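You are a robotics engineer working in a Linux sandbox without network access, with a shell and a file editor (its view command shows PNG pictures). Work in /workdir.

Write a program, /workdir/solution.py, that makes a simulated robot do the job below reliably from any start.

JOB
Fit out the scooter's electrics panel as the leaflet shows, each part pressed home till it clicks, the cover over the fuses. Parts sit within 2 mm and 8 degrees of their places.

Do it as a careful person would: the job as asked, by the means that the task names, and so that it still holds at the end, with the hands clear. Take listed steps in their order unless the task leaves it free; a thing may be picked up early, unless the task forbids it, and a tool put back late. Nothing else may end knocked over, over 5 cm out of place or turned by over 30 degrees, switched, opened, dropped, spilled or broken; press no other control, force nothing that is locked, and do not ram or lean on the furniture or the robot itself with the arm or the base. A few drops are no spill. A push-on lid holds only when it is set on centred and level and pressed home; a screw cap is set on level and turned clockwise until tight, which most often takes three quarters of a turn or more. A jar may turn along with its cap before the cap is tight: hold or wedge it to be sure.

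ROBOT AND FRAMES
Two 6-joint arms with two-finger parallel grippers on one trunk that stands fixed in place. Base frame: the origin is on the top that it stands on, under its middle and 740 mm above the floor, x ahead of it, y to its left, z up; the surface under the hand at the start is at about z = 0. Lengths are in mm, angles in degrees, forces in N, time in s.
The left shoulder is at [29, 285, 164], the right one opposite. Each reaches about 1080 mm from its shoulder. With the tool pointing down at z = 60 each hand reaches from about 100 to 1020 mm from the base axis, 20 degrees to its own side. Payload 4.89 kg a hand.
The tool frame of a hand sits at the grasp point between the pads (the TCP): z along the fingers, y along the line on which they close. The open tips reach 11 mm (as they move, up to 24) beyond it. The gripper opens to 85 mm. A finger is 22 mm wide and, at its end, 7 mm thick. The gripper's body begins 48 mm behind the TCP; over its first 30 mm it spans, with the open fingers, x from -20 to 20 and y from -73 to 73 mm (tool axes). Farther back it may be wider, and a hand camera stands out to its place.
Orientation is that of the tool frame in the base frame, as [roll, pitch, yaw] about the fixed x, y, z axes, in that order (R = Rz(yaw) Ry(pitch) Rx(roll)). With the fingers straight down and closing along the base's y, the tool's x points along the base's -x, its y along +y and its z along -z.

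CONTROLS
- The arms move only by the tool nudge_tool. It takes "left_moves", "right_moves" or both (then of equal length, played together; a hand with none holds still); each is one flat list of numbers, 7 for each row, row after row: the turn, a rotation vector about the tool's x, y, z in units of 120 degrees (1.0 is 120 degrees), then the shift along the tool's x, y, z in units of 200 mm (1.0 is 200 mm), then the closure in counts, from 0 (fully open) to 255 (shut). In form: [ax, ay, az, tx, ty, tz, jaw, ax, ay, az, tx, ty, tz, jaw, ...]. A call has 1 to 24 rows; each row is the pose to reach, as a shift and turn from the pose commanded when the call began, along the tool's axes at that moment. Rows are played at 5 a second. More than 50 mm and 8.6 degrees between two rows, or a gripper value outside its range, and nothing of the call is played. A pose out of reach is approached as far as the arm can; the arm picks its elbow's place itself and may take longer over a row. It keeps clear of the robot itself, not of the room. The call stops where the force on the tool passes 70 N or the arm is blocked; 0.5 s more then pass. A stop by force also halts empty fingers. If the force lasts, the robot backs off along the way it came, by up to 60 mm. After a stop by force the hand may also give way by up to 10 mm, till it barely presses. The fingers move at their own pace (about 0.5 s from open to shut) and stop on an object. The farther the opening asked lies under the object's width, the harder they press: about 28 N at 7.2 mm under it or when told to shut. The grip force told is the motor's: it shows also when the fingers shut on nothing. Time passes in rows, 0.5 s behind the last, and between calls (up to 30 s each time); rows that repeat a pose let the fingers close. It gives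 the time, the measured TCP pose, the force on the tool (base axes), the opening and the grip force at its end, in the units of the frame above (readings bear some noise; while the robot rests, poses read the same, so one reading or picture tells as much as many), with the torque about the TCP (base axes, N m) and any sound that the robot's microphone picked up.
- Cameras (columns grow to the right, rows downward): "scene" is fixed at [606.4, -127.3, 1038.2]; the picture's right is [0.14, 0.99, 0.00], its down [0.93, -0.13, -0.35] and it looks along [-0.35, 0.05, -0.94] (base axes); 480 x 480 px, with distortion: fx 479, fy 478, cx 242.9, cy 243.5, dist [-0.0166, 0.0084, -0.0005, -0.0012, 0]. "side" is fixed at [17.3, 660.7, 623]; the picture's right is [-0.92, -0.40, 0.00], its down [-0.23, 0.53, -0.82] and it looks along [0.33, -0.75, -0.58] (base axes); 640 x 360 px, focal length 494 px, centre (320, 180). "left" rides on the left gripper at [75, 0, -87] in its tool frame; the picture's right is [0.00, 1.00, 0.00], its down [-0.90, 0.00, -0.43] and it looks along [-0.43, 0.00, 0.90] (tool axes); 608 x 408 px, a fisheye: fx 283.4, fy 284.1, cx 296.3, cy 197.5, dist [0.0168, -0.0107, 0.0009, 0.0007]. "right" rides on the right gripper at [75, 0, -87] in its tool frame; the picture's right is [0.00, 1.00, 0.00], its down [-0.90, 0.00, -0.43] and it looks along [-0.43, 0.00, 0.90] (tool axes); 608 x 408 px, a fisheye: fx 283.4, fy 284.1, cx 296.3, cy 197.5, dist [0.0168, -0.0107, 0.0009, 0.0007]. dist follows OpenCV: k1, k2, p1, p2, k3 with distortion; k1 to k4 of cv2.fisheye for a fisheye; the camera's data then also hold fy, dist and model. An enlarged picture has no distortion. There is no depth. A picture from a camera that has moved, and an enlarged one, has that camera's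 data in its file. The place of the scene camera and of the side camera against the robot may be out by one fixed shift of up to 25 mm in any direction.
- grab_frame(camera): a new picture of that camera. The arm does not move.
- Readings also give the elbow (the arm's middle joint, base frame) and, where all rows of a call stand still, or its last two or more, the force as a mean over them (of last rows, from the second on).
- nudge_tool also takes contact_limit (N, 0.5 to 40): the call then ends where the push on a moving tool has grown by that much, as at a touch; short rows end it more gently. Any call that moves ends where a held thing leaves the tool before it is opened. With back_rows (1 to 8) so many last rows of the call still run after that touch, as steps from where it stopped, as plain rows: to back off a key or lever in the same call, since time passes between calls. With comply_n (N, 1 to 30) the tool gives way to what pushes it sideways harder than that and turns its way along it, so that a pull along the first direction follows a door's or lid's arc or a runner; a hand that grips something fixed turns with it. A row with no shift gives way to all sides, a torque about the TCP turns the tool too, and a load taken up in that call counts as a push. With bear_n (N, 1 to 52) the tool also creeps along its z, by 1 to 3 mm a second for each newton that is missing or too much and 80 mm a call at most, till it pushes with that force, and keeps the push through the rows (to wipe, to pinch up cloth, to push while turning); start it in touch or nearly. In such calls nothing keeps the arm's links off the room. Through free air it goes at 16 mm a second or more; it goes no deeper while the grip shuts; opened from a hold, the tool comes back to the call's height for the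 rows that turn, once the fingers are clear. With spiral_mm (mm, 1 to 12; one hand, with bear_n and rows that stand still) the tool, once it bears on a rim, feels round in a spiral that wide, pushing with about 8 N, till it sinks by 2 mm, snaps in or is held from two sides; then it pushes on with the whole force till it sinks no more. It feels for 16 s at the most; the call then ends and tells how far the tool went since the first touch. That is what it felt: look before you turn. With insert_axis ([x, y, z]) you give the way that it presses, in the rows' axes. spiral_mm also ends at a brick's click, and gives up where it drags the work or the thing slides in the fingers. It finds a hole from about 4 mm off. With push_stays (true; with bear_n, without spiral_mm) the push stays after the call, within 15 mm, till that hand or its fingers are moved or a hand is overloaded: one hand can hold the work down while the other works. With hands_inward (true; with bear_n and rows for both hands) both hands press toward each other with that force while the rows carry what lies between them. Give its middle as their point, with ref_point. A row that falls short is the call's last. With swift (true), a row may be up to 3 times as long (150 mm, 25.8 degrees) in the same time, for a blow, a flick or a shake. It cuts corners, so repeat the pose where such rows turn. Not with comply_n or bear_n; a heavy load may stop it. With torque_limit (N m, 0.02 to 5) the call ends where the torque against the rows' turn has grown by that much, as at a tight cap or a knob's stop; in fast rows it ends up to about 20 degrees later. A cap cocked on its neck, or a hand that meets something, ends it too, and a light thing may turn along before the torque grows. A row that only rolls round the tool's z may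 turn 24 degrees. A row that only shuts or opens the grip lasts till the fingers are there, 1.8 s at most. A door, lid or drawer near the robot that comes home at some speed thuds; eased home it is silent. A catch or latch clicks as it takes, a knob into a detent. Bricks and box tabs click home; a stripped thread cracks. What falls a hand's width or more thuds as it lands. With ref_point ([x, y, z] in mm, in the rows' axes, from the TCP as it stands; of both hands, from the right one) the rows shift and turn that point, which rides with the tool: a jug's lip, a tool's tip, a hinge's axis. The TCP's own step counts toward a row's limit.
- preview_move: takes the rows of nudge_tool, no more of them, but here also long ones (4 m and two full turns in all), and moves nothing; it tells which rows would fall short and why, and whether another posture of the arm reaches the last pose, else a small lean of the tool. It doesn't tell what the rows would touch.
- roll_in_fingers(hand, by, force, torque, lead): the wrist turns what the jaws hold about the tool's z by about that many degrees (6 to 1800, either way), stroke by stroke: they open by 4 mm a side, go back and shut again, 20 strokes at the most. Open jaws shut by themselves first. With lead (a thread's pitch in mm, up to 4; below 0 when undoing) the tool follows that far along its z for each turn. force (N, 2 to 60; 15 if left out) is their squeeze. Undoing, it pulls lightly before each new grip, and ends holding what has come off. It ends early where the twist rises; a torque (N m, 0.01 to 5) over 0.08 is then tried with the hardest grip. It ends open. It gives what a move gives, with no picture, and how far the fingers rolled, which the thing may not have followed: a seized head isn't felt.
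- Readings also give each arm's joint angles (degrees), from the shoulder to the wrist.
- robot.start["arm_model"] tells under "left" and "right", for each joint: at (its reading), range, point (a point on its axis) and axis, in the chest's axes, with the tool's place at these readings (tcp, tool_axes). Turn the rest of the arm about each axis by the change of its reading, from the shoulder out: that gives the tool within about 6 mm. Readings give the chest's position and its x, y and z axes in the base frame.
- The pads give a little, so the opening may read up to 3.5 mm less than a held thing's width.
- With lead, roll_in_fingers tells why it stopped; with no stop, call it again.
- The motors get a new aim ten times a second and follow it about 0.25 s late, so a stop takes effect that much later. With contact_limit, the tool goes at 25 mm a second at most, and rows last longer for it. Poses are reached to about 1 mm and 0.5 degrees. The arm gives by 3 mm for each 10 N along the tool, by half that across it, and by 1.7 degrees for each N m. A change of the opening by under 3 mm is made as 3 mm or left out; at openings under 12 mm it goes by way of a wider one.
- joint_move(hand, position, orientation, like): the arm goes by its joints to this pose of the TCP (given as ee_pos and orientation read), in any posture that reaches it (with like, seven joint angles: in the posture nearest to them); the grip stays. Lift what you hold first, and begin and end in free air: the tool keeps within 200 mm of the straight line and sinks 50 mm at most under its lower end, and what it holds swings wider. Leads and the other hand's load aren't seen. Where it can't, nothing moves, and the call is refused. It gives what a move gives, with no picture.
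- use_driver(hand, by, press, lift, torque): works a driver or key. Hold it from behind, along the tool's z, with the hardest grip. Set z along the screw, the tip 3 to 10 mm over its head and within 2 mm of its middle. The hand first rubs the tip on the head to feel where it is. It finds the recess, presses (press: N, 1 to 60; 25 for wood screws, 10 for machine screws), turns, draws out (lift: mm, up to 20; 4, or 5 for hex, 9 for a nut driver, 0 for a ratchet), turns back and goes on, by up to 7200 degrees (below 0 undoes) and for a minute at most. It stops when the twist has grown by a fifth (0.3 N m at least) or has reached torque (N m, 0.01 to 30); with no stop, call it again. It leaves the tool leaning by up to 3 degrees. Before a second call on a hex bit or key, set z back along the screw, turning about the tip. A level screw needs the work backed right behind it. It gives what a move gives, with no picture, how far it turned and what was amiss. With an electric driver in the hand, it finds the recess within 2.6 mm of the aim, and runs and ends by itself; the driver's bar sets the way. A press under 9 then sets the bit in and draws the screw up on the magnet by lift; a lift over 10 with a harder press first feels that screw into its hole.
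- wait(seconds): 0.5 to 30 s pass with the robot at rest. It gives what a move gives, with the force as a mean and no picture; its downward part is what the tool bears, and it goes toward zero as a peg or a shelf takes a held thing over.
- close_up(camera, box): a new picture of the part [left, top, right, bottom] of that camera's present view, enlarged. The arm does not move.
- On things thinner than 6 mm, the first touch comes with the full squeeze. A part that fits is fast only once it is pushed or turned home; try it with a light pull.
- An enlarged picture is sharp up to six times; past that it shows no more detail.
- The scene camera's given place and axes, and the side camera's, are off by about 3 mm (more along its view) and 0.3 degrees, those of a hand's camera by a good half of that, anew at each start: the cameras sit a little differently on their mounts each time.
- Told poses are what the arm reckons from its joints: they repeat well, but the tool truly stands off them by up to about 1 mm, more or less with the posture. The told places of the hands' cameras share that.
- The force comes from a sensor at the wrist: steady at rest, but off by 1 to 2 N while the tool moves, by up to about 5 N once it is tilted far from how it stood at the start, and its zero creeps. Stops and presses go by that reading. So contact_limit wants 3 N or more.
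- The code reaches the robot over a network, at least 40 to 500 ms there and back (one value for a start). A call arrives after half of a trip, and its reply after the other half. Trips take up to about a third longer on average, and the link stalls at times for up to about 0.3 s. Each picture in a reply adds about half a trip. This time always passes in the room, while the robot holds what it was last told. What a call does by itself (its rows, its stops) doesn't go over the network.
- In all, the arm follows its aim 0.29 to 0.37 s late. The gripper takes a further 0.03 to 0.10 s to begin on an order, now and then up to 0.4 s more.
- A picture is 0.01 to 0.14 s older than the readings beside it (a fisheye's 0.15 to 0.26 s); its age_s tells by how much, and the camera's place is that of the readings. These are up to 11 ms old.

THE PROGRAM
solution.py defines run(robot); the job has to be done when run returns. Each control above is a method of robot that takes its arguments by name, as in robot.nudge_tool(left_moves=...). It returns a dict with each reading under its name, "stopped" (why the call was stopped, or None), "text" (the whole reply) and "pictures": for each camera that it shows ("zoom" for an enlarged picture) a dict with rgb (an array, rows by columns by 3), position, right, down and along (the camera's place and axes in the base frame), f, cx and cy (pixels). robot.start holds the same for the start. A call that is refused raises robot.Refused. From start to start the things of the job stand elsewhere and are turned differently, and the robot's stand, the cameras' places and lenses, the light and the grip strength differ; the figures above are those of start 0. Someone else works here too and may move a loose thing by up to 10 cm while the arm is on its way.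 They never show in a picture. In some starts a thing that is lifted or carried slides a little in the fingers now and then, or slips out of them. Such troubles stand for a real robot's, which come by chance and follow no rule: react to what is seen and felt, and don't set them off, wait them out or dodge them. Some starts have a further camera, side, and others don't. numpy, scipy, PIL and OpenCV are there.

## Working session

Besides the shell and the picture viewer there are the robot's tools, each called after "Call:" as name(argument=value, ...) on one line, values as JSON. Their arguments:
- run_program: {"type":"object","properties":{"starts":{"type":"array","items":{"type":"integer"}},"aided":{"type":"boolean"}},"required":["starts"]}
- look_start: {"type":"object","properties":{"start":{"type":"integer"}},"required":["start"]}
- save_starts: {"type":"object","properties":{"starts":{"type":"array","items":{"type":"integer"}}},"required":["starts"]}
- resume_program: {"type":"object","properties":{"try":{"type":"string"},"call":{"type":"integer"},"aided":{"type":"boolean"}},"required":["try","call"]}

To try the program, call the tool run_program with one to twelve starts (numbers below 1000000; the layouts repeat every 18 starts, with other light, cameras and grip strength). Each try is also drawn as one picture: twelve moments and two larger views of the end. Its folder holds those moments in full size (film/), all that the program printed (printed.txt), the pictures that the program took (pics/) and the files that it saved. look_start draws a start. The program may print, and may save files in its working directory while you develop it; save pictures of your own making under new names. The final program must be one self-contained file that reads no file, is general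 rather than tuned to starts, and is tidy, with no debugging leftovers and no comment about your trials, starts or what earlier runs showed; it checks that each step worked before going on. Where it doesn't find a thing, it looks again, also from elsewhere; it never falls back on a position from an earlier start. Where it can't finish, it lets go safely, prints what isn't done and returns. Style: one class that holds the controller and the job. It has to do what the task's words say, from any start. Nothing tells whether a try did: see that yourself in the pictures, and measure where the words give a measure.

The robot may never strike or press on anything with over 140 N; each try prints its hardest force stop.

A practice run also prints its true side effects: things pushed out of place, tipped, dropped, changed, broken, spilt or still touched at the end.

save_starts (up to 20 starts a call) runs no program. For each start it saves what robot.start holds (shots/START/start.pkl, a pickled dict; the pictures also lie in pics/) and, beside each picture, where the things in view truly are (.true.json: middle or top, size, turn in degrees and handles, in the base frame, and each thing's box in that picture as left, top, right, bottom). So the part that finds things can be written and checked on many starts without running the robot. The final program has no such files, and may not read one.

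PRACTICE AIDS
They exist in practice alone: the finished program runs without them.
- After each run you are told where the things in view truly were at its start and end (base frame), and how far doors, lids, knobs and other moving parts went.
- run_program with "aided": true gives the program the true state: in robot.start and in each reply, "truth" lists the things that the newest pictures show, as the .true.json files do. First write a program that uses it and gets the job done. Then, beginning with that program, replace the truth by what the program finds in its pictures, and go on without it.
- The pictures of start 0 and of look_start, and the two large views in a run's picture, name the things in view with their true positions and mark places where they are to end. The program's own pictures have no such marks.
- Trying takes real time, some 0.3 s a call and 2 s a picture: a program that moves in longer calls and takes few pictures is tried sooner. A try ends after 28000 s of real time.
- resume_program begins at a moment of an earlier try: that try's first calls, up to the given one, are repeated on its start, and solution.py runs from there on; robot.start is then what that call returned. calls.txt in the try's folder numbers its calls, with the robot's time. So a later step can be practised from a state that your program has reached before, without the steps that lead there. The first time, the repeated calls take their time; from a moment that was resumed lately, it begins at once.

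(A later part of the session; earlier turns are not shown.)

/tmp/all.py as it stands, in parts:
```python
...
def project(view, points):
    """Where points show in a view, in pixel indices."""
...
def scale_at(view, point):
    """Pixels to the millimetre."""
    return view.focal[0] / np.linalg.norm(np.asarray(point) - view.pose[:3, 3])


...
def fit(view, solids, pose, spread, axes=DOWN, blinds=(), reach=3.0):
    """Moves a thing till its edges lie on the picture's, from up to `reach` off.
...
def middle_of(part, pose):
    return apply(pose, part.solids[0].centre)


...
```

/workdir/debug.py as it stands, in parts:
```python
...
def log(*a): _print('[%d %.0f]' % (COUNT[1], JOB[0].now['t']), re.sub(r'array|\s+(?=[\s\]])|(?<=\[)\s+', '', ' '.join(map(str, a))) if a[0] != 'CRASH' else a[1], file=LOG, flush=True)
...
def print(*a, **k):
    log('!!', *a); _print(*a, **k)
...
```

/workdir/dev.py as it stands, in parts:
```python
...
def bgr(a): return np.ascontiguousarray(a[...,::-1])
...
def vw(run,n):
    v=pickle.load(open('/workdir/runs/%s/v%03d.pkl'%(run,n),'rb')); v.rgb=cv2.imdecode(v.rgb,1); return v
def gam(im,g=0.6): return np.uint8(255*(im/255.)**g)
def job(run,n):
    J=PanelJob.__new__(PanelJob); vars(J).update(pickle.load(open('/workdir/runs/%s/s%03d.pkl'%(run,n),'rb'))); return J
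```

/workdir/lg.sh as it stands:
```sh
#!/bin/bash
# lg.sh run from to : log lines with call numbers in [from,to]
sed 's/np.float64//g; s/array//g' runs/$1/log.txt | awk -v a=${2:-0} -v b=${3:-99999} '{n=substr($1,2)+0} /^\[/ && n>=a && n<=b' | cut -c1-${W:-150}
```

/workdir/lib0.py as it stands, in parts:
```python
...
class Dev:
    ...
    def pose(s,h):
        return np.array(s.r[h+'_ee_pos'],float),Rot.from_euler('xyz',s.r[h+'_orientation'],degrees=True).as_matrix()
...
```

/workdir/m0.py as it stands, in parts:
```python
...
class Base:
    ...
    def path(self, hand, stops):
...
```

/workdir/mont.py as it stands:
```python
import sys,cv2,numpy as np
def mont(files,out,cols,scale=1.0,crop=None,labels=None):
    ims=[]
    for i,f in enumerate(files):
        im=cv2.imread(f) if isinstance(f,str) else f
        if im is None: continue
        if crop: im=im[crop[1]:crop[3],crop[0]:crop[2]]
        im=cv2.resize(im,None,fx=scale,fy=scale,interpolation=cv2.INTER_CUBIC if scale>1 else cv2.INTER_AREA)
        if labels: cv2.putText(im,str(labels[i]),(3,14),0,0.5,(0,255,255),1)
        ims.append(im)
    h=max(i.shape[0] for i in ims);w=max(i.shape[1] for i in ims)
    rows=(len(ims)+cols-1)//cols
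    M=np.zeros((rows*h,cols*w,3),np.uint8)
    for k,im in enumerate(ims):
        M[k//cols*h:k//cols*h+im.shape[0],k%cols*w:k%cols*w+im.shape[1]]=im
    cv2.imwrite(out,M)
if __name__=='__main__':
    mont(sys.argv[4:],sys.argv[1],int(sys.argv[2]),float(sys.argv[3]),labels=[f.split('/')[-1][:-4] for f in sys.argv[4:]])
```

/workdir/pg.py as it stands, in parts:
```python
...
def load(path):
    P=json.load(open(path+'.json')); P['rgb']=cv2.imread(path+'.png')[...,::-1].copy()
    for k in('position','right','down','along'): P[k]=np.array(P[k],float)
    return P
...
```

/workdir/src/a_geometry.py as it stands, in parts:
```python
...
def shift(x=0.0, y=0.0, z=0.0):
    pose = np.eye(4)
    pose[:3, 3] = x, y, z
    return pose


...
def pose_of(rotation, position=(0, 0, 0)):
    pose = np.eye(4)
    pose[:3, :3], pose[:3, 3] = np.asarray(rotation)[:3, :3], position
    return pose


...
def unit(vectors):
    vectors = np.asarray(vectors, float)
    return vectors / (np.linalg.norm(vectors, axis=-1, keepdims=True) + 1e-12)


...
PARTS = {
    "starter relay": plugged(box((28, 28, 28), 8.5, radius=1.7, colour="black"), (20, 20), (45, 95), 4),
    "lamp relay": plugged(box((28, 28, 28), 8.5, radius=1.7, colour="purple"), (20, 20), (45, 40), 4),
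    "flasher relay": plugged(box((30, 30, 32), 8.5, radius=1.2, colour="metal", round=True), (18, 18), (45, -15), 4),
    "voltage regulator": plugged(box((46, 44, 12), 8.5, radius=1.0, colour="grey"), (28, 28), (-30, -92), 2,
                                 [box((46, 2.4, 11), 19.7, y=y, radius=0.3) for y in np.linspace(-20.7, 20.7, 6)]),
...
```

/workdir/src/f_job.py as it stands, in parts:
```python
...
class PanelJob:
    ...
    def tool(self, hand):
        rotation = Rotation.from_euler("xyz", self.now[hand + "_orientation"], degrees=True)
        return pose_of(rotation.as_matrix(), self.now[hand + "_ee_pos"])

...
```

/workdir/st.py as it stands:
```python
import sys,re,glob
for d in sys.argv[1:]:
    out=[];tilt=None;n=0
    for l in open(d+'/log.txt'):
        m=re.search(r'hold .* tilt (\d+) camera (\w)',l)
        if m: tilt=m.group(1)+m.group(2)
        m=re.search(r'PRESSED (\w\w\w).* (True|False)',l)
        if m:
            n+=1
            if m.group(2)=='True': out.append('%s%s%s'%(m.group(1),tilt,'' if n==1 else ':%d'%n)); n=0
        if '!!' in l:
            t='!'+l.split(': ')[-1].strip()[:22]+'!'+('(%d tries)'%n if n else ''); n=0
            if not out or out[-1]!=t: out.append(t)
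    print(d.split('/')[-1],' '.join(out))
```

```bash
cd /workdir; python st.py runs/018*; L=runs/018_start132/log.txt; n=$(grep -n "PLAN voltage" $L | head -1 | cut -d: -f1); sed -n "$n,+52p" $L | sed 's/np.float64//g' | cut -c1-165
```

```text
018_start126 !it has shifted in the !(5 tries) sta1t lam60t fla59t vol0l ign1l !it is not where it was! dio31l gre45l yel29l ![385 640] !! red fuse !
018_start127 sta45l lam45l fla60t !it does not click home!(13 tries) vol0l ign1l dio60l gre45l
018_start128 !it is not where it was! sta58t lam46l fla31l vol2l:2 ign1l dio60l !it has left the finger! !it is not to be seen! yel29l
018_start130 sta62l lam46l fla46l vol0l !it has left the finger! ign1l dio31l gre30l !the fingers did not sh! yel30l ![415 833] !! orange fu!
018_start132 sta47l:2 lam46l fla46l !the right arm did not !(7 tries) !it is not where it was! !the left arm did not g!(6 tries) ign2l dio60l gre30l ![574 1181] !! red fuse!
018_start136 sta57t lam58t fla59t vol0l ign0l !the left arm did not g! dio61l:2 ![286 513] !! blue fuse!
018_start138 sta45t lam47l fla59t !it is not where it was! vol0l ign1l dio31l gre30l yel30l ![298 589] !! blue fuse!
018_start142 !it is not where it was! sta61l lam46l fla46l:2 vol0l ign13t dio30l gre29l yel30l
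[141 280] PLAN voltage regulator ('right', 'direct', 'tilt', 0, 'camera', 'top', 'w', 46.0, 'slack', 13, 0.0) 0.7s
[143 286] track [432.22 -37.99 -0.] moved [0.28 0.07] score 0.72 edges 0.49 up [-0. 0. 1.]
[149 296] shut 46.1 32.1 F [0.1 -0.1 0.6]
[151 298] hold [0.13 0.25 0.19] [-0.15 0.35 0.16] score 0.57 share 0.84 tilt 0 camera low
[153 304] hold [0.01 -0.25 -0.] [-0.03 0.6 0.03] score 0.65 share 0.84 tilt 1 camera low
[154 304] panel off [-1.16 2.86 -1.32] 0.11
[157 311] press to [279.78 -62.44 55.97] F [-0.2 0.2 -0.2]
[158 312]  [279.6 -63. 64.2] F [-1.5 -2. 7.4] op 46.1
[159 314]  [279.5 -63.4 63.2] F [-4.2 -2.5 17.4] op 46.1
[160 316]  [279.4 -63.2 63.3] F [1.1 0.9 4.6] op 46.1
[160 316] PRESSED voltage regulator False
[163 318] hold [-0.01 0.12 0.04] [0.18 -0.84 -0.17] score 0.62 share 0.84 tilt 1 camera low
[164 318] panel off [-1.21 2.84 -0.78] 0.03
[167 325] press to [279.78 -63.57 56.55] F [-0.1 0. -0.2]
[168 327]  [279.8 -63.4 63.6] F [-0.8 -1.3 5.1] op 46.1
[169 329]  [279.9 -63.5 63.5] F [-3.7 -4.3 16.7] op 46.1
[170 330]  [279.8 -63.5 63.6] F [1.5 1. 4.9] op 46.1
[170 330] PRESSED voltage regulator False
[173 333] hold [-0.17 -0.07 -0.19] [0.06 -0.43 -0.11] score 0.64 share 0.84 tilt 0 camera low
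[174 333] panel off [-1.05 2.76 -0.87] 0.04
[177 340] press to [279.91 -60.88 56.28] F [-0.4 0. -0.4]
[178 341]  [279.6 -60.8 63.9] F [-2. -2.4 9.] op 46.1
[179 343]  [279.8 -61.3 63.1] F [-2.3 -2.9 16.9] op 46.1
[180 344]  [279.8 -61.4 62.8] F [-0.4 1.7 5.6] op 46.1
[180 344] PRESSED voltage regulator False
[183 347] hold [-9.75 -0.34 -6.71] [0.06 1.64 -0.07] score 0.61 share 0.76 tilt 0 camera top
[184 347] panel off [-1.58 2.71 -1.06] 0.1
[187 354] press to [277.93 -72.48 49.15] F [7.7 -0.2 6.9]
[188 356]  [279.1 -71.7 56.2] F [6.3 -1.4 11.9] op 46.1
[189 358]  [279.2 -71.6 55.8] F [7. -1.6 23.9] op 46.1
[190 359]  [279.1 -71.5 55.8] F [9.7 0.4 11.1] op 46.1
[190 359] PRESSED voltage regulator False
[193 362] hold [-0.1 -0.87 0.1] [0.01 0.43 -0.01] score 0.63 share 0.73 tilt 1 camera low
[194 362] panel off [-1.3 2.91 -0.99] 0.1
[197 369] press to [279.74 -72.46 49.23] F [0.6 3.7 -0.1]
[198 370]  [279.9 -71.7 57.1] F [-0.9 3.4 4.8] op 46.1
[199 372]  [280.2 -71.9 55.7] F [-4.3 0.2 17.] op 46.1
[200 374]  [280. -72. 55.8] F [1.5 4.9 4.8] op 46.1
[200 374] PRESSED voltage regulator False
[203 376] hold [0.2 -0.12 0.27] [-0.06 0. 0.01] score 0.61 share 0.73 tilt 2 camera low
[204 376] panel off [-1.23 2.67 -1.13] 0.07
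[205 380]  reply stopped in row 2 (right hand): the force on the tool changed by as much as was asked; the commanded pose now lies on the row's line, as far along as
[205 380] press to [278.43 -75.3 49.36] F [0.5 -0.4 0.8]
[206 382]  [278.4 -73.8 62.2] F [-4.1 -0.7 22.1] op 46.1
[207 383]  [278.1 -74. 62.2] F [2.2 0.9 5.3] op 46.1
[207 383] PRESSED voltage regulator False
[210 386] hold [3.34 1.55 3.07] [-0.01 0.55 -0.02] score 0.68 share 0.85 tilt 2 camera low
[211 386] panel off [-1.19 2.97 -1.23] 0.1
[214 393] press to [280.09 -66.31 52.36] F [-0.1 -0.7 -0.6]
[215 394]  [280.3 -65.9 61.4] F [-1.8 -2.5 10.2] op 46.1
[216 396]  [280.2 -66.9 60.] F [-2.6 -4. 19.7] op 46.1
[217 398]  [280.1 -66.8 60.1] F [0.9 0. 4.8] op 46.1
[217 398] PRESSED voltage regulator False
```

```bash
cd /workdir && R=runs/018_start132; python - <<'EOF'
from dev import *
ims=[]
for f in ['d143_at_voltage_regulator','d151_hold_voltage_regulator','d153_hold_voltage_regulator','d154_panel_voltage_regulator']:
    cv2.imwrite('/tmp/%s.png'%f[:4],gam(cv2.imread('runs/018_start132/%s.jpg'%f)))
EOF
python mont.py /tmp/m.png 2 1 /tmp/d143.png /tmp/d151.png /tmp/d153.png /tmp/d154.png; grep -E "identify.*volt|inspected volt" $R/log.txt | sed 's/np.float64//g' | cut -c1-200 | head -20; grep -A1 "PLAN voltage" runs/01[568]*/log.txt | grep track | cut -d' ' -f1,9- | cut -c6-120
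```

```text
[16 26] identify True [444. -36.] 29 [('voltage regulator', 0.79), ('flasher relay', 0.32)] (([440.4, -41.5, -0.]), 1.0, 1.0)
[29 55] identify True [467. 296.] 28 [('fuse cover', 0.77), ('voltage regulator', 0.47)] (([458.9, 308.6, -0.]), 1.0, 0.69)
[30 55] identify True [180. 125.] 21 [('starter relay', 0.85), ('voltage regulator', 0.45)] (([207.5, 129.4, 14.]), 0.0, 1.0)
[34 70] identify True [185. 126.] 24 [('starter relay', 0.87), ('voltage regulator', 0.56)] (([207.5, 129.7, 14.]), 0.0, 1.0)
[141 280] identify True [440. -42.] 33 [('voltage regulator', 0.6), ('diode pack', 0.4)] (([432.5, -38. , -0.]), 1.0, 1.0)
[141 280] inspected voltage regulator [8.69 0.02]
[232 426] identify True [432. -38.] 33 [('voltage regulator', 0.54), ('diode pack', 0.33)] (([422.5, -36.6, -0.]), 1.0, 1.0)
[232 426] inspected voltage regulator [9.78 1.14]
[238 441] identify True [420. -33.] 31 [('voltage regulator', 0.51), ('diode pack', 0.41)] (([419.7, -35.9, -0.]), 1.0, 1.0)
[240 447] identify True [420. -36.] 33 [('voltage regulator', 0.65), ('diode pack', 0.3)] (([419.4, -36.4, -0.]), 1.0, 1.0)
[240 447] inspected voltage regulator [0.6 1.91]
[247 465] identify True [422. -37.] 33 [('voltage regulator', 0.54), ('fuse cover', 0.2)] (([418.3, -37. , 0.]), 1.0, 1.0)
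[249 471] identify True [418. -37.] 33 [('voltage regulator', 0.6), ('diode pack', 0.31)] (([422.2, -37.4, 0.]), 1.0, 1.0)
[249 471] inspected voltage regulator [3.93 0.4]
[256 489] identify True [426. -35.] 34 [('voltage regulator', 0.72), ('diode pack', 0.36)] (([419.8, -35.9, -0.]), 1.0, 1.0)
[258 497] identify True [420. -36.] 33 [('voltage regulator', 0.57), ('fuse cover', 0.4)] (([418.5, -35.4, -0.]), 1.0, 1.0)
[258 497] inspected voltage regulator [1.41 0.54]
[263 506] identify True [426. -38.] 35 [('voltage regulator', 0.66), ('fuse cover', 0.43)] (([420. , -35.8, 0.]), 1.0, 1.0)
[267 522] identify True [420. -36.] 33 [('voltage regulator', 0.51), ('fuse cover', 0.25)] (([420.2, -35.6, 0.]), 1.0, 1.0)
[267 522] inspected voltage regulator [0.31 7.06]
015_start100/log.txt-[128 0.06] score 0.87 edges 0.74 up [0. -0. 1.]
015_start101/log.txt-[185 0.09] score 0.72 edges 0.73 up [-0. -0. 1.]
015_start102/log.txt-[121 0.01] score 0.86 edges 0.72 up [0. 0. 1.]
015_start103/log.txt-[298 0.77] score 0.57 edges 0.71 up [0. -0. 1.]
015_start107/log.txt-[121 0.] score 0.85 edges 0.75 up [-0. -0. 1.]
016_start111/log.txt-[216 0.13] score 0.88 edges 0.75 up [-0. 0. 1.]
016_start113/log.txt-[154 2.62] score 0.81 edges 0.70 up [0. -0. 1.]
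016_start115/log.txt-[137 0.08] score 0.87 edges 0.76 up [-0. -0. 1.]
016_start116/log.txt-[151 0.04] score 0.50 edges 0.79 up [0. 0. 1.]
016_start117/log.txt-[185 0.13] score 0.79 edges 0.65 up [-0. 0. 1.]
016_start119/log.txt-[183 0.35] score 0.51 edges 0.55 up [0. -0. 1.]
016_start122/log.txt-[183 0.04] score 0.90 edges 0.79 up [0. -0. 1.]
016_start123/log.txt-[117 0.02] score 0.38 edges 0.67 up [0. 0. 1.]
018_start126/log.txt-[199 0.01] score 0.86 edges 0.71 up [0. 0. 1.]
018_start127/log.txt-[132 0.07] score 0.66 edges 0.63 up [-0. 0. 1.]
018_start127/log.txt-[281 0.05] score 0.48 edges 0.70 up [0. -0. 1.]
018_start128/log.txt-[125 2.82] score 0.85 edges 0.71 up [-0. -0. 1.]
018_start130/log.txt-[117 0.1] score 0.90 edges 0.79 up [-0. -0. 1.]
018_start132/log.txt-[143 0.07] score 0.72 edges 0.49 up [-0. 0. 1.]
018_start132/log.txt-[235
018_start132/log.txt-[242
018_start132/log.txt-[253
018_start132/log.txt-[260
018_start132/log.txt-[271
018_start132/log.txt-[286
018_start132/log.txt-[297
018_start132/log.txt-[313 1.22] score 0.61 edges 0.42 up [0. 1. -0.]
018_start136/log.txt-[117 0.04] score 0.81 edges 0.63 up [-0. -0. 1.]
018_start138/log.txt-[125 0.15] score 0.86 edges 0.72 up [-0. -0. 1.]
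018_start142/log.txt-[136 0.22] score 0.84 edges 0.68 up [0. 0. 1.]
```

View /tmp/m.png

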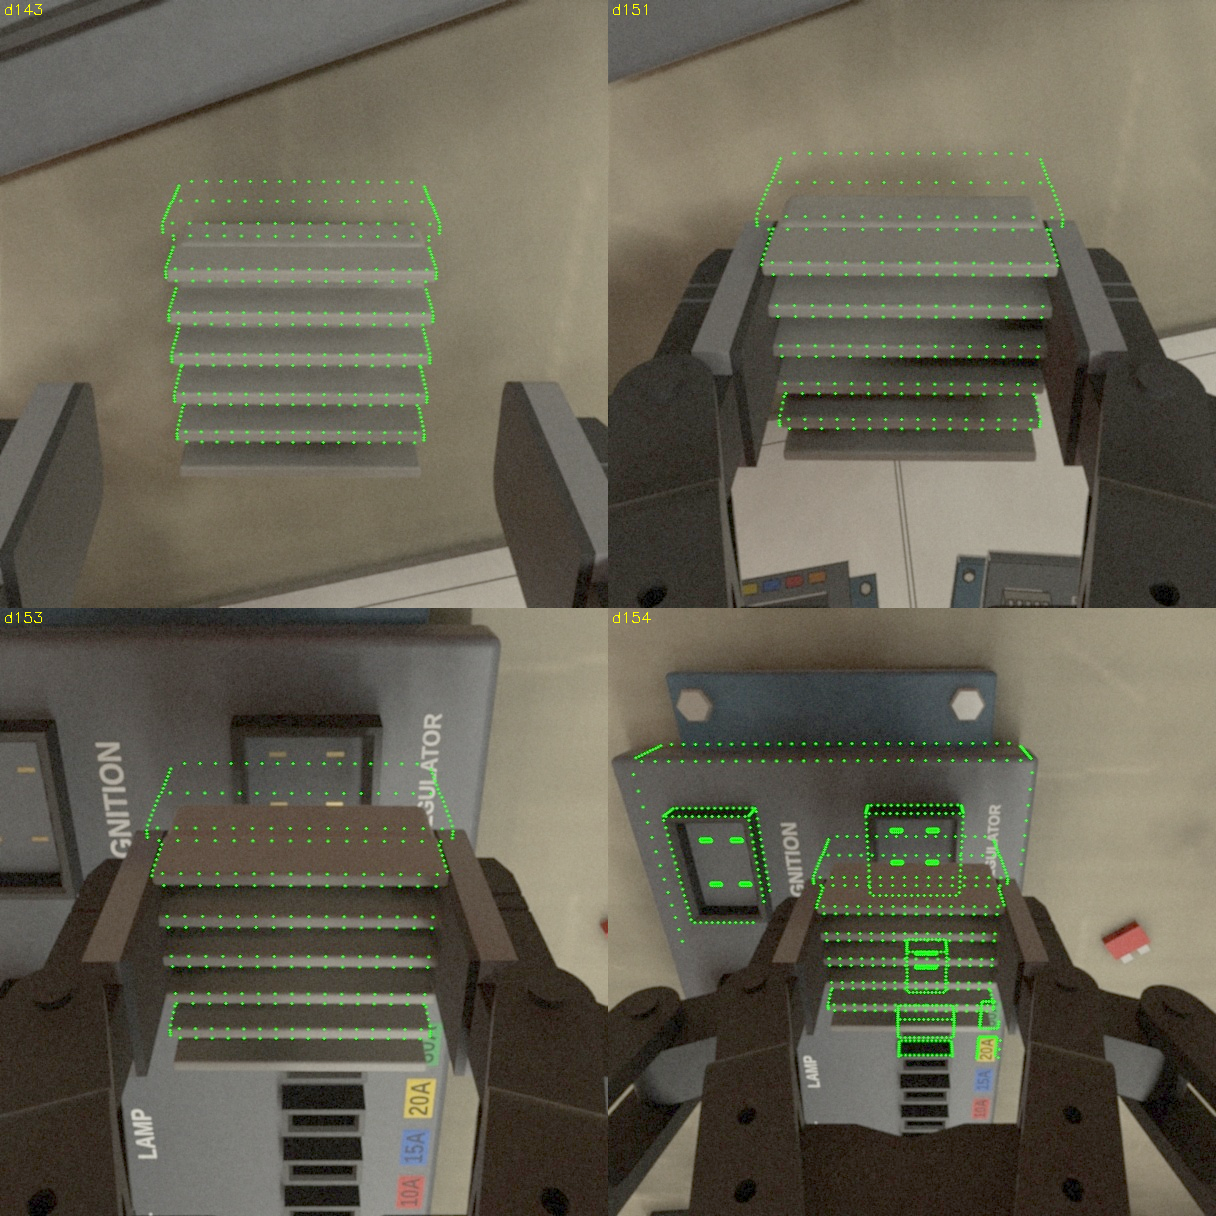

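```bash
cd /workdir && R=runs/018_start132; ./lg.sh 018_start132 218 236 | cut -c1-170; python - <<'EOF'
from dev import *
import glob
fs=[glob.glob('runs/018_start132/d%d*'%n)[0] for n in (232,235,240,242,256,313)]
for i,f in enumerate(fs): cv2.imwrite('/tmp/a%d_%s.png'%(i,f.split('/')[-1][:8]),gam(cv2.imread(f),0.8))
EOF
python mont.py /tmp/m.png 3 0.75 /tmp/a[0-5]_d*.png; rm /tmp/a[0-5]_d*.png
```

```text
[220 400] hold [-8.62 -0.23 -6.85] [-0.02 1.52 0.02] score 0.62 share 0.61 tilt 2 camera low
[221 400] panel off [-1.31 2.94 -1.04] 0.14
[222 405]  reply stopped in row 2 (right hand): the force on the tool changed by as much as was asked; the commanded pose now lies on the row's line, 
[223 406] !! voltage regulator: the right arm did not get through
[226 415] hold [-11.47 0. -10.78] [0.01 -2.42 -0.01] score 0.76 share 0.25 tilt 4 camera low
[228 419]  reply stopped in row 1 (right hand): the force on the tool changed by as much as was asked; the commanded pose now lies on the row's line, 
[230 423] laid voltage regulator [432.22 -37.99 -0.]
[232 426] identify True [432. -38.] 33 [('voltage regulator', 0.54), ('diode pack', 0.33)] (([422.5, -36.6, -0.]), 1.0, 1.0)
[232 426] inspected voltage regulator [9.78 1.14]
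[232 426] PLAN voltage regulator ('right', 'direct', 'tilt', 0, 'camera', 'low', 'w', 46.0, 'slack', 13, 0.0) 0.6s
[235 438] track FAILED
[235 438] !! voltage regulator: it is not where it was
[235 438] FIND voltage regulator
```

View /tmp/m.png

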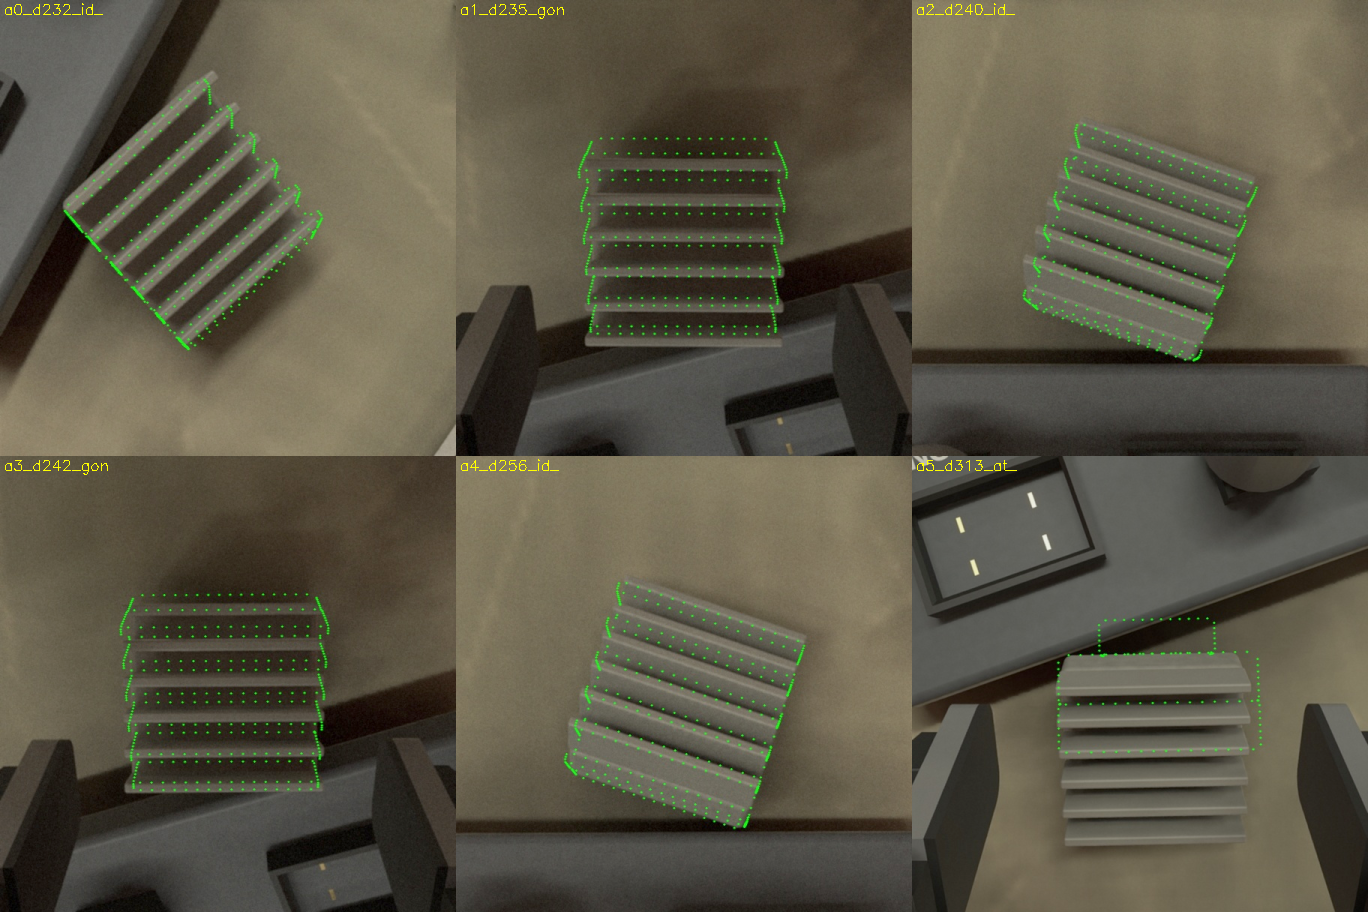

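```bash
cd /workdir && L=runs/018_start128/log.txt; grep -n -E "70|force on the tool pass" $L | grep reply | cut -c1-220; n=$(grep -n "PLAN green" $L | head -1 | cut -d: -f1); sed -n "$n,+62p" $L | sed 's/np.float64//g' | grep -v -E "identify|FIND|panel off" | cut -c1-150
```

```text
165:[280 456]  reply stopped in row 4 (left hand): the force on the tool passed its limit at 70 N (the readings are from after the stop); the commanded pose is now the measured one []
187:[357 611]  reply None ['heard: snap', 'stops so far: 1, the hardest at 70 N']
[209 323] PLAN green fuse ('left', 'relay', 'tilt', 15, 'camera', 'top', 'w', 19.1, 'slack', 13, 5.2) 4.8s
[212 335] track [513.49 4.67 2.6] moved [0.7 0.77] score 0.96 edges 0.93 up [-0. 1. -0.]
[218 343] shut 18.7 36.7 F [1.2 -1.1 1.2]
[220 345] hold [0.27 -0.39 0.19] [-0.02 0.14 0.03] score 0.88 share 0.72 tilt 15 camera top
[223 358] hold [-0.42 -0.06 -0.27] [-0.02 0.17 0.02] score 0.80 share 0.72 tilt 15 camera top
[224 359]  reply stopped in row 2 (left hand): the held thing left the tool; the commanded pose is now the measured one []
[224 359] !! green fuse: it has left the fingers
[229 368] PLAN green fuse ('right', 'relay', 'tilt', 0, 'camera', 'low', 'w', 19.1, 'slack', 13, 4.6) 5.0s
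[231 377] track [428.38 -87.93 2.6] moved [0.72 0.31] score 0.95 edges 0.91 up [0. 1. 0.]
[237 385] shut 18.7 36.8 F [-0.4 0.6 0.9]
[239 387] hold [0.11 -0.26 0.08] [0. 0.13 -0.01] score 0.88 share 0.76 tilt 0 camera low
[240 396]  reply stopped in row 21 (right hand): the held thing left the tool; the commanded pose is now the measured one []
[240 396] !! green fuse: it has left the fingers
[244 399] PLAN green fuse ('right', 'direct', 'tilt', 60, 'camera', 'top', 'w', 19.1, 'slack', 13, 2.5) 0.3s
[246 404] track [438.57 -82.54 2.6] moved [0.7 0.13] score 0.95 edges 0.90 up [-0. 1. 0.]
[252 412] shut 18.7 36.7 F [0.7 1.9 0.2]
[254 413] hold [0.31 -0.81 0.24] [-0.01 -0.24 0.02] score 0.89 share 0.71 tilt 60 camera top
[255 417]  reply stopped in row 12 (right hand): the held thing left the tool; the commanded pose is now the measured one []
[255 417] !! green fuse: it has left the fingers
[258 419] PLAN green fuse ('left', 'direct', 'tilt', 30, 'camera', 'top', 'w', 5.2, 'slack', 13, 3.5) 0.5s
[261 428] track [331.27 -146.47 9.55] moved [2.02 0.86] score 0.95 edges 0.89 up [-1. -0. -0.]
[267 436] shut 5.2 34.0 F [-1.5 -0.8 0.1]
[269 437] hold [-0.11 -0.03 -0.05] [0.06 0.02 0.01] score 0.83 share 0.82 tilt 30 camera top
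[271 443] hold [-0.14 0.18 -0.08] [0.02 0.05 0.01] score 0.83 share 0.81 tilt 60 camera low
[275 448] press to [300.39 129.09 58.78] F [2.2 -5.1 2.4]
[276 450]  [300.5 129.7 63.3] F [3.1 -5.7 3.5] op 4.9
[277 451]  [299.9 129.9 60.3] F [1.2 -5.1 8.2] op 4.3
[278 453]  [298.5 129.6 58.2] F [-3.4 -6.8 10.6] op 4.9
[279 454]  [298.2 129.5 57.8] F [-0.1 -5.6 17.5] op 4.9
[280 456]  reply stopped in row 4 (left hand): the force on the tool passed its limit at 70 N (the readings are from after the stop); the commanded po
[280 456]  [296.4 129.2 57.1] F [0.8 -5.3 3.5] op 0.0
[280 456] !! green fuse: it has left the fingers
[281 456]  reply stopped in row 2 (left hand): the held thing left the tool; the commanded pose is now the measured one ['heard: snap']
[320 535] !! green fuse: it is not to be seen
[320 535] PLAN yellow fuse ('left', 'relay', 'tilt', 0, 'camera', 'low', 'w', 19.1, 'slack', 13, 4.7) 4.1s
[323 547] track [212.35 -12.63 2.6] moved [0.65 0.41] score 0.92 edges 0.89 up [-0. 1. -0.]
[328 554] shut 18.7 36.8 F [0.3 -0.4 0.3]
[330 556] hold [0.21 -0.36 0.14] [0. 0.21 -0.01] score 0.88 share 0.76 tilt 0 camera top
[333 569] hold [0.03 0.3 0.03] [-0. 0.48 0.01] score 0.85 share 0.74 tilt 0 camera top
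[335 574]  reply stopped in row 13 (left hand): the force on the tool changed by as much as was asked; the commanded pose now lies on the row's line, 
[337 576] laid yellow fuse [200. -88. 2.6]
[337 576] PLAN yellow fuse ('right', 'direct', 'tilt', 60, 'camera', 'top', 'w', 19.1, 'slack', 13, 2.5) 0.3s
[340 585] track [200.88 -90.17 2.6] moved [2.34 0.02] score 0.94 edges 0.88 up [-0. 1. 0.]
[345 592] shut 18.7 36.3 F [-2.2 1.7 -0.2]
[347 594] hold [0.06 -0.33 0.06] [0.01 -0.55 -0.] score 0.90 share 0.72 tilt 60 camera top
[350 602] hold [0.19 -0.82 0.14] [0.02 -0.13 -0.02] score 0.92 share 0.71 tilt 29 camera low
[354 606] press to [324.96 171.75 58.17] F [-1.4 1.4 0.9]
[355 608]  [324.7 172.3 65.1] F [-1.8 0.2 5.2] op 18.7
[356 609]  [324.5 172.3 62.5] F [-2.2 -1. 10.6] op 18.7
[357 611]  reply None ['heard: snap', 'stops so far: 1, the hardest at 70 N']
[357 611]  [324.5 172.2 58.7] F [-1.2 2.6 6.6] op 18.7
[358 612]  [324.5 172.3 58.6] F [-1.7 0.5 5.7] op 18.7
[358 612] PRESSED yellow fuse True
[361 615] SEAT yellow fuse True score 0.64 share 1.00 off [-0.16 0.87 0.65]
```

```bash
cd /workdir && L=runs/018_start126/log.txt; n=$(grep -n "PLAN starter" $L | head -1 | cut -d: -f1); sed -n "$n,+50p" $L | sed 's/np.float64//g' | grep -E "PLAN|track|hold|press to|!!|shut|laid" | cut -c1-140; echo; grep -E "hold|track" runs/018_start127/log.txt | awk '{n=substr($1,2)+0} n>=132 && n<200' | cut -c1-120; echo; grep -B8 -A3 "did not get through" runs/018_start136/log.txt | sed 's/np.float64//g'| cut -c1-150
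python - <<'EOF'
import glob,re,numpy as np,collections
D=collections.defaultdict(list)
for f in glob.glob('runs/01[568]*/log.txt'):
    rows=[]
    for l in open(f):
        m=re.search(r'press to \[(.*?)\] F \[(.*?)\]',l)
        if m: g=float(m.group(1).split()[2]); f0=float(m.group(2).split()[2]); rows=[]; continue
        m=re.search(r'\]  \[(.*?)\] F \[(.*?)\] op',l)
        if m: rows.append((float(m.group(1).split()[2])-g,float(m.group(2).split()[2])-f0))
        m=re.search(r'PRESSED (\w+) (\w+) True',l)
        if m and len(rows)>2: D[m.group(2) if m.group(2)=='fuse' else m.group(1)+m.group(2)].append(rows[-3]+rows[-2])
for k,v in D.items():
    v=np.array(v); print(k,len(v),'before h',np.percentile(v[:,0],(0,10,50,100)).round(1),'F',np.percentile(v[:,1],(50,100)).round(0),'after h',np.percentile(v[:,2],(0,10,50,100)).round(1),'F',np.percentile(v[:,3],(50,100)).round(0))
EOF
```

```text
[34 58] PLAN starter relay ('left', 'direct', 'tilt', 30, 'camera', 'top', 'w', 28.0, 'slack', 13, 2.0) 0.6s
[36 64] track [529.22 261.31 14.] moved [1.11 0.06] score 0.90 edges 0.80 up [-0. 1. -0.]
[42 73] shut 27.9 35.2 F [-1. 2.2 0.]
[44 74] hold [-0.08 -0.02 0.12] [0.01 1.11 -0.] score 0.81 share 0.81 tilt 30 camera top
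[47 82] hold [-0.71 -0.49 -0.47] [-0.03 1.59 0.03] score 0.59 share 0.84 tilt 61 camera low
[51 86] press to [405.41 46.44 59.88] F [-3.7 -0.1 2.]
[57 93] hold [0.79 -0.02 0.51] [-0.1 0.71 0.12] score 0.57 share 0.84 tilt 63 camera low
[61 98] press to [405.57 48.63 60.7] F [-3.7 -0.2 2.8]
[71 112] hold [-2.76 -0.43 -1.74] [0.02 -0.85 -0.09] score 0.56 share 0.81 tilt 64 camera low
[75 117] press to [405.85 45.24 57.73] F [-3.5 -0.3 2.]
[85 130] hold [-10.48 -0.23 -7.06] [-0.02 -1.16 -0.] score 0.52 share 0.69 tilt 63 camera low
[89 135] press to [407.46 45.15 45.74] F [-3.6 -1.3 2.5]
[95 142] hold [-0.1 -0.45 -0.09] [-0.02 -0.31 -0.01] score 0.54 share 0.78 tilt 61 camera low
[99 147] press to [405.34 44.85 45.57] F [-4. -0.8 2.2]
[105 154] hold [0. 0. 0.] [0. 0. 0.] score 0.36 share 0.75 tilt 61 camera low
[105 154] !! starter relay: it has shifted in the fingers
[107 163] hold [0. 0. 0.] [0. 0. 0.] score 0.31 share 0.75 tilt 29 camera top

[132 254] track [490.39 -124.4 -0.] moved [0.71 0.07] score 0.66 edges 0.63 up [-0. 0. 1.]
[140 266] hold [-0.51 0.01 -0.04] [-0.06 -0.03 0.] score 0.66 share 0.85 tilt 0 camera top
[142 269] hold [-0.13 -0.5 0.2] [-0.07 0.27 -0.05] score 0.64 share 0.81 tilt 0 camera low
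[151 281] hold [-0.3 0.28 -0.] [-0.03 0.14 -0.07] score 0.63 share 0.82 tilt 0 camera low
[160 293] hold [-0. 0.24 0.22] [0.01 -0.18 0.06] score 0.65 share 0.84 tilt 0 camera low
[170 306] hold [-0.03 -0.3 0.1] [0.01 0.03 -0.02] score 0.66 share 0.80 tilt 0 camera low
[180 319] hold [-0.36 0.12 -0.26] [-0.04 -0.14 -0.14] score 0.65 share 0.78 tilt 0 camera low
[190 333] hold [0.25 0.26 0.26] [-0.06 -0.04 0.04] score 0.66 share 0.80 tilt 0 camera top

[180 314] shut 22.1 40.6 F [-0.5 -0.9 -1.4]
[182 315] hold [-0.06 0.53 -0.06] [0.01 0.85 -0.] score 0.79 share 0.67 tilt 30 camera low
[185 328] hold [0.51 -0.58 0.34] [-0.01 0.43 -0.02] score 0.87 share 0.67 tilt 31 camera low
[187 332]  reply stopped in row 11 (left hand): the force on the tool changed by as much as was asked; the commanded pose now lies on the row's line, 
[189 335] laid diode pack [218.5 100. 8.]
[191 338] identify True [200. 100.] 21 [('diode pack', 0.92), ('fuse cover', 0.06)] (([218.9, 99.7, 8.]), 0.0, 1.0)
[191 338] inspected diode pack [0.51 0.08]
[191 338] PLAN diode pack ('left', 'direct', 'tilt', 60, 'camera', 'top', 'w', 22.0, 'slack', 13, 1.8) 0.2s
[193 344] !! diode pack: the left arm did not get through
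[193 344] PLAN diode pack ('left', 'direct', 'tilt', 30, 'camera', 'top', 'w', 22.0, 'slack', 13, 3.1) 0.2s
[195 347] track [219.63 99.5 8.] moved [0.75 0.09] score 0.92 edges 0.85 up [-1. 0. 0.]
[201 356] shut 22.1 40.7 F [-0.2 -2.2 -1.1]
starterrelay 22 before h [2.3 2.6 3.3 4.6] F [14. 18.] after h [-1.1 -0.7  0.   2.3] F [13. 19.]
lamprelay 22 before h [1.3 2.4 3.2 4.7] F [15. 16.] after h [-2.  -0.8  0.1  1.5] F [14. 18.]
flasherrelay 21 before h [2.2 2.4 3.  4.6] F [14. 25.] after h [-1.3 -1.1 -0.1  1.1] F [12. 25.]
voltageregulator 20 before h [0.1 0.3 0.6 9.4] F [15. 19.] after h [-1.  -0.8 -0.5  3. ] F [20. 25.]
ignitionunit 21 before h [-0.9  0.2  0.6  4.1] F [16. 21.] after h [-1.7 -0.8 -0.3  2.7] F [21. 26.]
diodepack 21 before h [1.  1.3 2.9 4.9] F [14. 28.] after h [-0.9 -0.8 -0.   1.7] F [12. 36.]
fuse 71 before h [0.7 1.6 4.  4.9] F [10. 32.] after h [-1.8 -0.6  0.3  1.8] F [ 7. 40.]
fusecover 10 before h [-0.6 -0.4  1.2  1.9] F [12. 16.] after h [-1.6 -1.5  0.3  0.9] F [18. 22.]
```

```bash
cd /workdir && python - <<'EOF'
from dev import *
import glob
fs=[glob.glob('runs/018_start126/d%03d*'%n)[0] for n in (44,47,48,57,85)]+[glob.glob('runs/018_start127/d142*')[0]]
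for i,f in enumerate(fs): cv2.imwrite('/tmp/a%d_%s.png'%(i,f.split('/')[-1][:8]),gam(cv2.imread(f),0.5))
EOF
python mont.py /tmp/m.png 3 0.85 /tmp/a[0-5]_d*.png; rm /tmp/a[0-5]_d*.png; ./lg.sh 018_start126 47 70 | grep -v hold | cut -c1-100
```

```text
[48 82] panel off [0.1 -1.63 0.65] 0.12
[51 86] press to [405.41 46.44 59.88] F [-3.7 -0.1 2.]
[52 88]  [405.3 46.6 66.5] F [-3.8 0.6 9.9] op 27.9
[53 90]  [405.4 47. 66.1] F [-5.8 1. 21.1] op 27.9
[54 91]  [404.9 46.9 66.7] F [-2.2 -0.4 6.8] op 27.9
[54 91] PRESSED starter relay False
[58 93] panel off [0.27 -1.12 0.82] 0.15
[61 98] press to [405.57 48.63 60.7] F [-3.7 -0.2 2.8]
[62 100]  [405.8 48.5 66.] F [-4.1 -0.2 3.4] op 27.9
[63 102]  [405.6 49. 65.4] F [-5.8 0.7 14.8] op 27.9
[64 103]  [405.5 49.4 64.9] F [-6.6 1.8 24.1] op 27.9
[65 105]  [405.6 50.7 63.3] F [-4.6 2.5 27.9] op 27.9
[66 106]  [405.5 52.5 60.3] F [-5.9 7.7 27.2] op 27.9
[67 108]  [405.5 53.4 57.5] F [-5.1 0.8 44.] op 27.9
[68 109]  [404.7 50.9 60.2] F [-0.1 -0.5 0.] op 27.9
[68 109] PRESSED starter relay False
```

View /tmp/m.png

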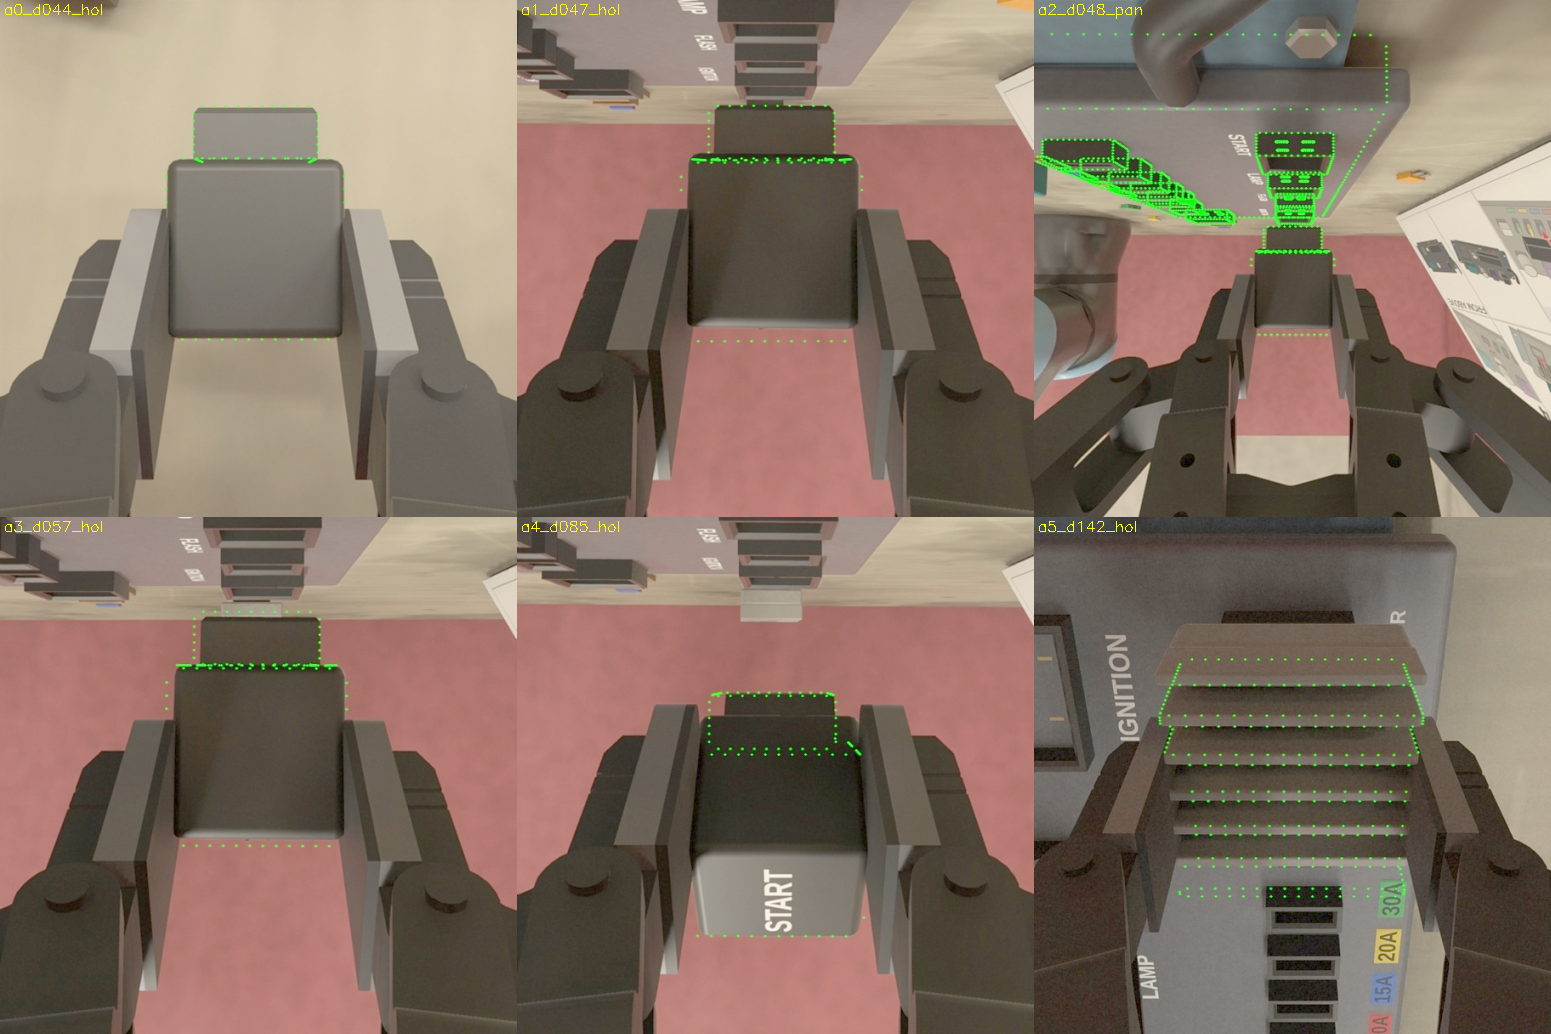

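```bash
cd /workdir && cat > holds.py <<'EOF'
from dev import *
import re,os
def pairs():
    for d in sorted(glob.glob('runs/01[5689]_start*')+glob.glob('runs/02*_start*')):
        run=d[5:]; hs=[]; 
        for l in open(d+'/log.txt'):
            if ' shut ' in l: hs=[]
            m=re.match(r'\[(\d+) \d+\] hold ',l)
            if m:
                hs.append(int(m.group(1)))
                if len(hs)==2 and os.path.exists(d+'/s%03d.pkl'%hs[0]):
                    J=job(run,hs[0])
                    if J.hold: yield run,J.hold,hs[0],hs[1]
EOF
cat > t20.py <<'EOF'
from holds import *
import collections
D=collections.defaultdict(list); k=int(sys.argv[1])
for i,(run,h,a,b) in enumerate(pairs()):
    if i%2!=k: continue
    part=PARTS[h.name]; out=[]
    for n in (a,b):
        v=vw(run,n); pose=v.tool@h.pose; m=middle_of(part,pose); across=v.tool[:3,1]
        aside=unit(np.cross(across,m-v.pose[:3,3])); axes=pose_of(np.array([aside,across,np.cross(aside,across)]).T)
        sight=unit(m-v.pose[:3,3])
        R=[fit(v,part.solids,shift(*d*sight+s*aside)@pose,[2,1,3,0.3,1.5,0.3],axes) for d in (0,4,-4) for s in (0,-4,4)]
        f=max(R,key=lambda r:r.score); dm=middle_of(part,f.pose)-m
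        out+= [dm@aside,dm@sight,f.score]
    D[h.name].append((run[:3]+run[9:],b,*out))
pickle.dump(D,open('/tmp/D%d.pkl'%k,'wb'))
EOF
export OMP_NUM_THREADS=1; (python t20.py 0 & python t20.py 1; wait); python - <<'EOF'
import pickle,numpy as np
A,B=[pickle.load(open('/tmp/D%d.pkl'%k,'rb')) for k in (0,1)]
for n in A:
    R=A[n]+B[n]; v=np.array([r[2:] for r in R]); d=v[:,4]-v[:,1]
    print(n,len(v),'first depth',np.percentile(v[:,1],(5,50,95)).round(1),'change',np.percentile(d,(5,25,50,75,95)).round(1))
    print('    ',' '.join('%s/%d(a%.0f d%.0f %.2f>%.2f)'%(r[0],r[1],r[5]-r[2],r[6]-r[3],r[4],r[7]) for r in R if abs(r[6]-r[3])>2.5 or abs(r[5]-r[2])>1.5))
EOF
```

```text
starter relay 27 first depth [-0.6  0.4  2.6] change [-2.4 -0.8  0.2  0.8  4.2]
     015100/57(a2 d4 0.95>0.90) 015101/47(a-2 d-1 0.91>0.91) 018128/56(a3 d3 0.90>0.92) 018132/47(a0 d5 0.89>0.90) 016116/64(a-2 d-3 0.86>0.91) 016117/76(a-1 d-3 0.85>0.87) 018126/47(a-0 d4 0.96>0.76)
flasher relay 31 first depth [-0.8  0.1  2. ] change [-0.6 -0.   0.1  0.5  2.1]
     015103/119(a0 d3 0.74>0.68) 016116/136(a-2 d-4 0.76>0.87) 016123/100(a1 d3 0.87>0.82) 016117/170(a-2 d1 0.78>0.79)
ignition unit 21 first depth [0.3 0.7 1.1] change [-0.7 -0.3 -0.1  0.4  0.6]
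     018126/237(a2 d1 0.86>0.77)
diode pack 31 first depth [-0.5  0.6  1.4] change [-1.6 -0.1  0.2  1.   2.4]
     015101/306(a-1 d3 0.72>0.79) 016115/228(a1 d3 0.91>0.94) 016116/215(a1 d-3 0.86>0.85) 016122/258(a1 d-4 0.77>0.91) 018142/218(a-2 d0 0.80>0.75)
green fuse 34 first depth [-1.4  0.2  1.7] change [-2.  -0.7 -0.3  0.   1.3]
     
blue fuse 23 first depth [-1.4  0.3  0.8] change [-2.  -1.1 -0.9  0.1  1.3]
     016113/387(a4 d-4 0.89>0.66)
red fuse 24 first depth [-1.2  0.4  1.6] change [-2.8 -1.3 -0.2  0.2  1.4]
     016111/481(a-0 d-8 0.90>0.68) 015107/322(a-1 d-3 0.91>0.89)
orange fuse 19 first depth [-2.3  0.2  1.6] change [-2.  -0.9 -0.3  0.1  1.7]
     016122/412(a0 d4 0.92>0.87)
lamp relay 31 first depth [-0.4  0.4  2.2] change [-1.7 -0.4  0.2  1.   1.8]
     016119/92(a-2 d0 0.90>0.94) 016122/92(a1 d-3 0.91>0.91) 016113/114(a1 d3 0.89>0.88)
yellow fuse 29 first depth [-1.8  0.3  1. ] change [-1.4 -0.6 -0.2  0.4  1.2]
     016123/244(a5 d-1 0.58>0.23)
fuse cover 10 first depth [-0.6  0.6  1. ] change [-0.1  0.1  0.5  0.6  1.7]
     015107/376(a2 d1 0.81>0.81)
voltage regulator 23 first depth [-0.   0.6  1. ] change [-0.5 -0.3 -0.2  0.2  4.1]
     018128/136(a3 d5 0.83>0.78) 018132/323(a6 d11 0.73>0.64)
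```

```bash
cd /workdir && cat > drops.py <<'EOF'
from dev import *
def drops():
    for f in sorted(glob.glob('runs/018*/drops.pkl')):
        for d in pickle.load(open(f,'rb')): yield Record(run=f.split('/')[1],**d)
def crop(v,p,r,size):
    c=project(v,np.array(p,float)); k=size/2/(r*scale_at(v,p)); M=np.array([[k,0,size/2-k*c[0]],[0,k,size/2-k*c[1]]])
    return cv2.warpAffine(bgr(v.rgb),M,(size,size),flags=cv2.INTER_AREA if k<1 else cv2.INTER_CUBIC)
EOF
python - <<'EOF'
from drops import *
T=[]
for i,d in enumerate(drops()):
    t=d.truth; a=[crop(vw(d.run,n),t['centre'],32,160) for n in d.views[:2]]
    im=gam(np.hstack(a),0.75); cv2.putText(im,'%d %s z%d t%s'%(i,d.name[:3],t['centre'][2],t.get('tilt')),(2,12),0,0.45,(0,255,255),1); T.append(im)
while len(T)%5: T.append(T[0]*0)
cv2.imwrite('/tmp/m.png',np.vstack([np.hstack(T[i:i+5]) for i in range(0,len(T),5)])); print(i+1)
EOF
```

```text
28
```

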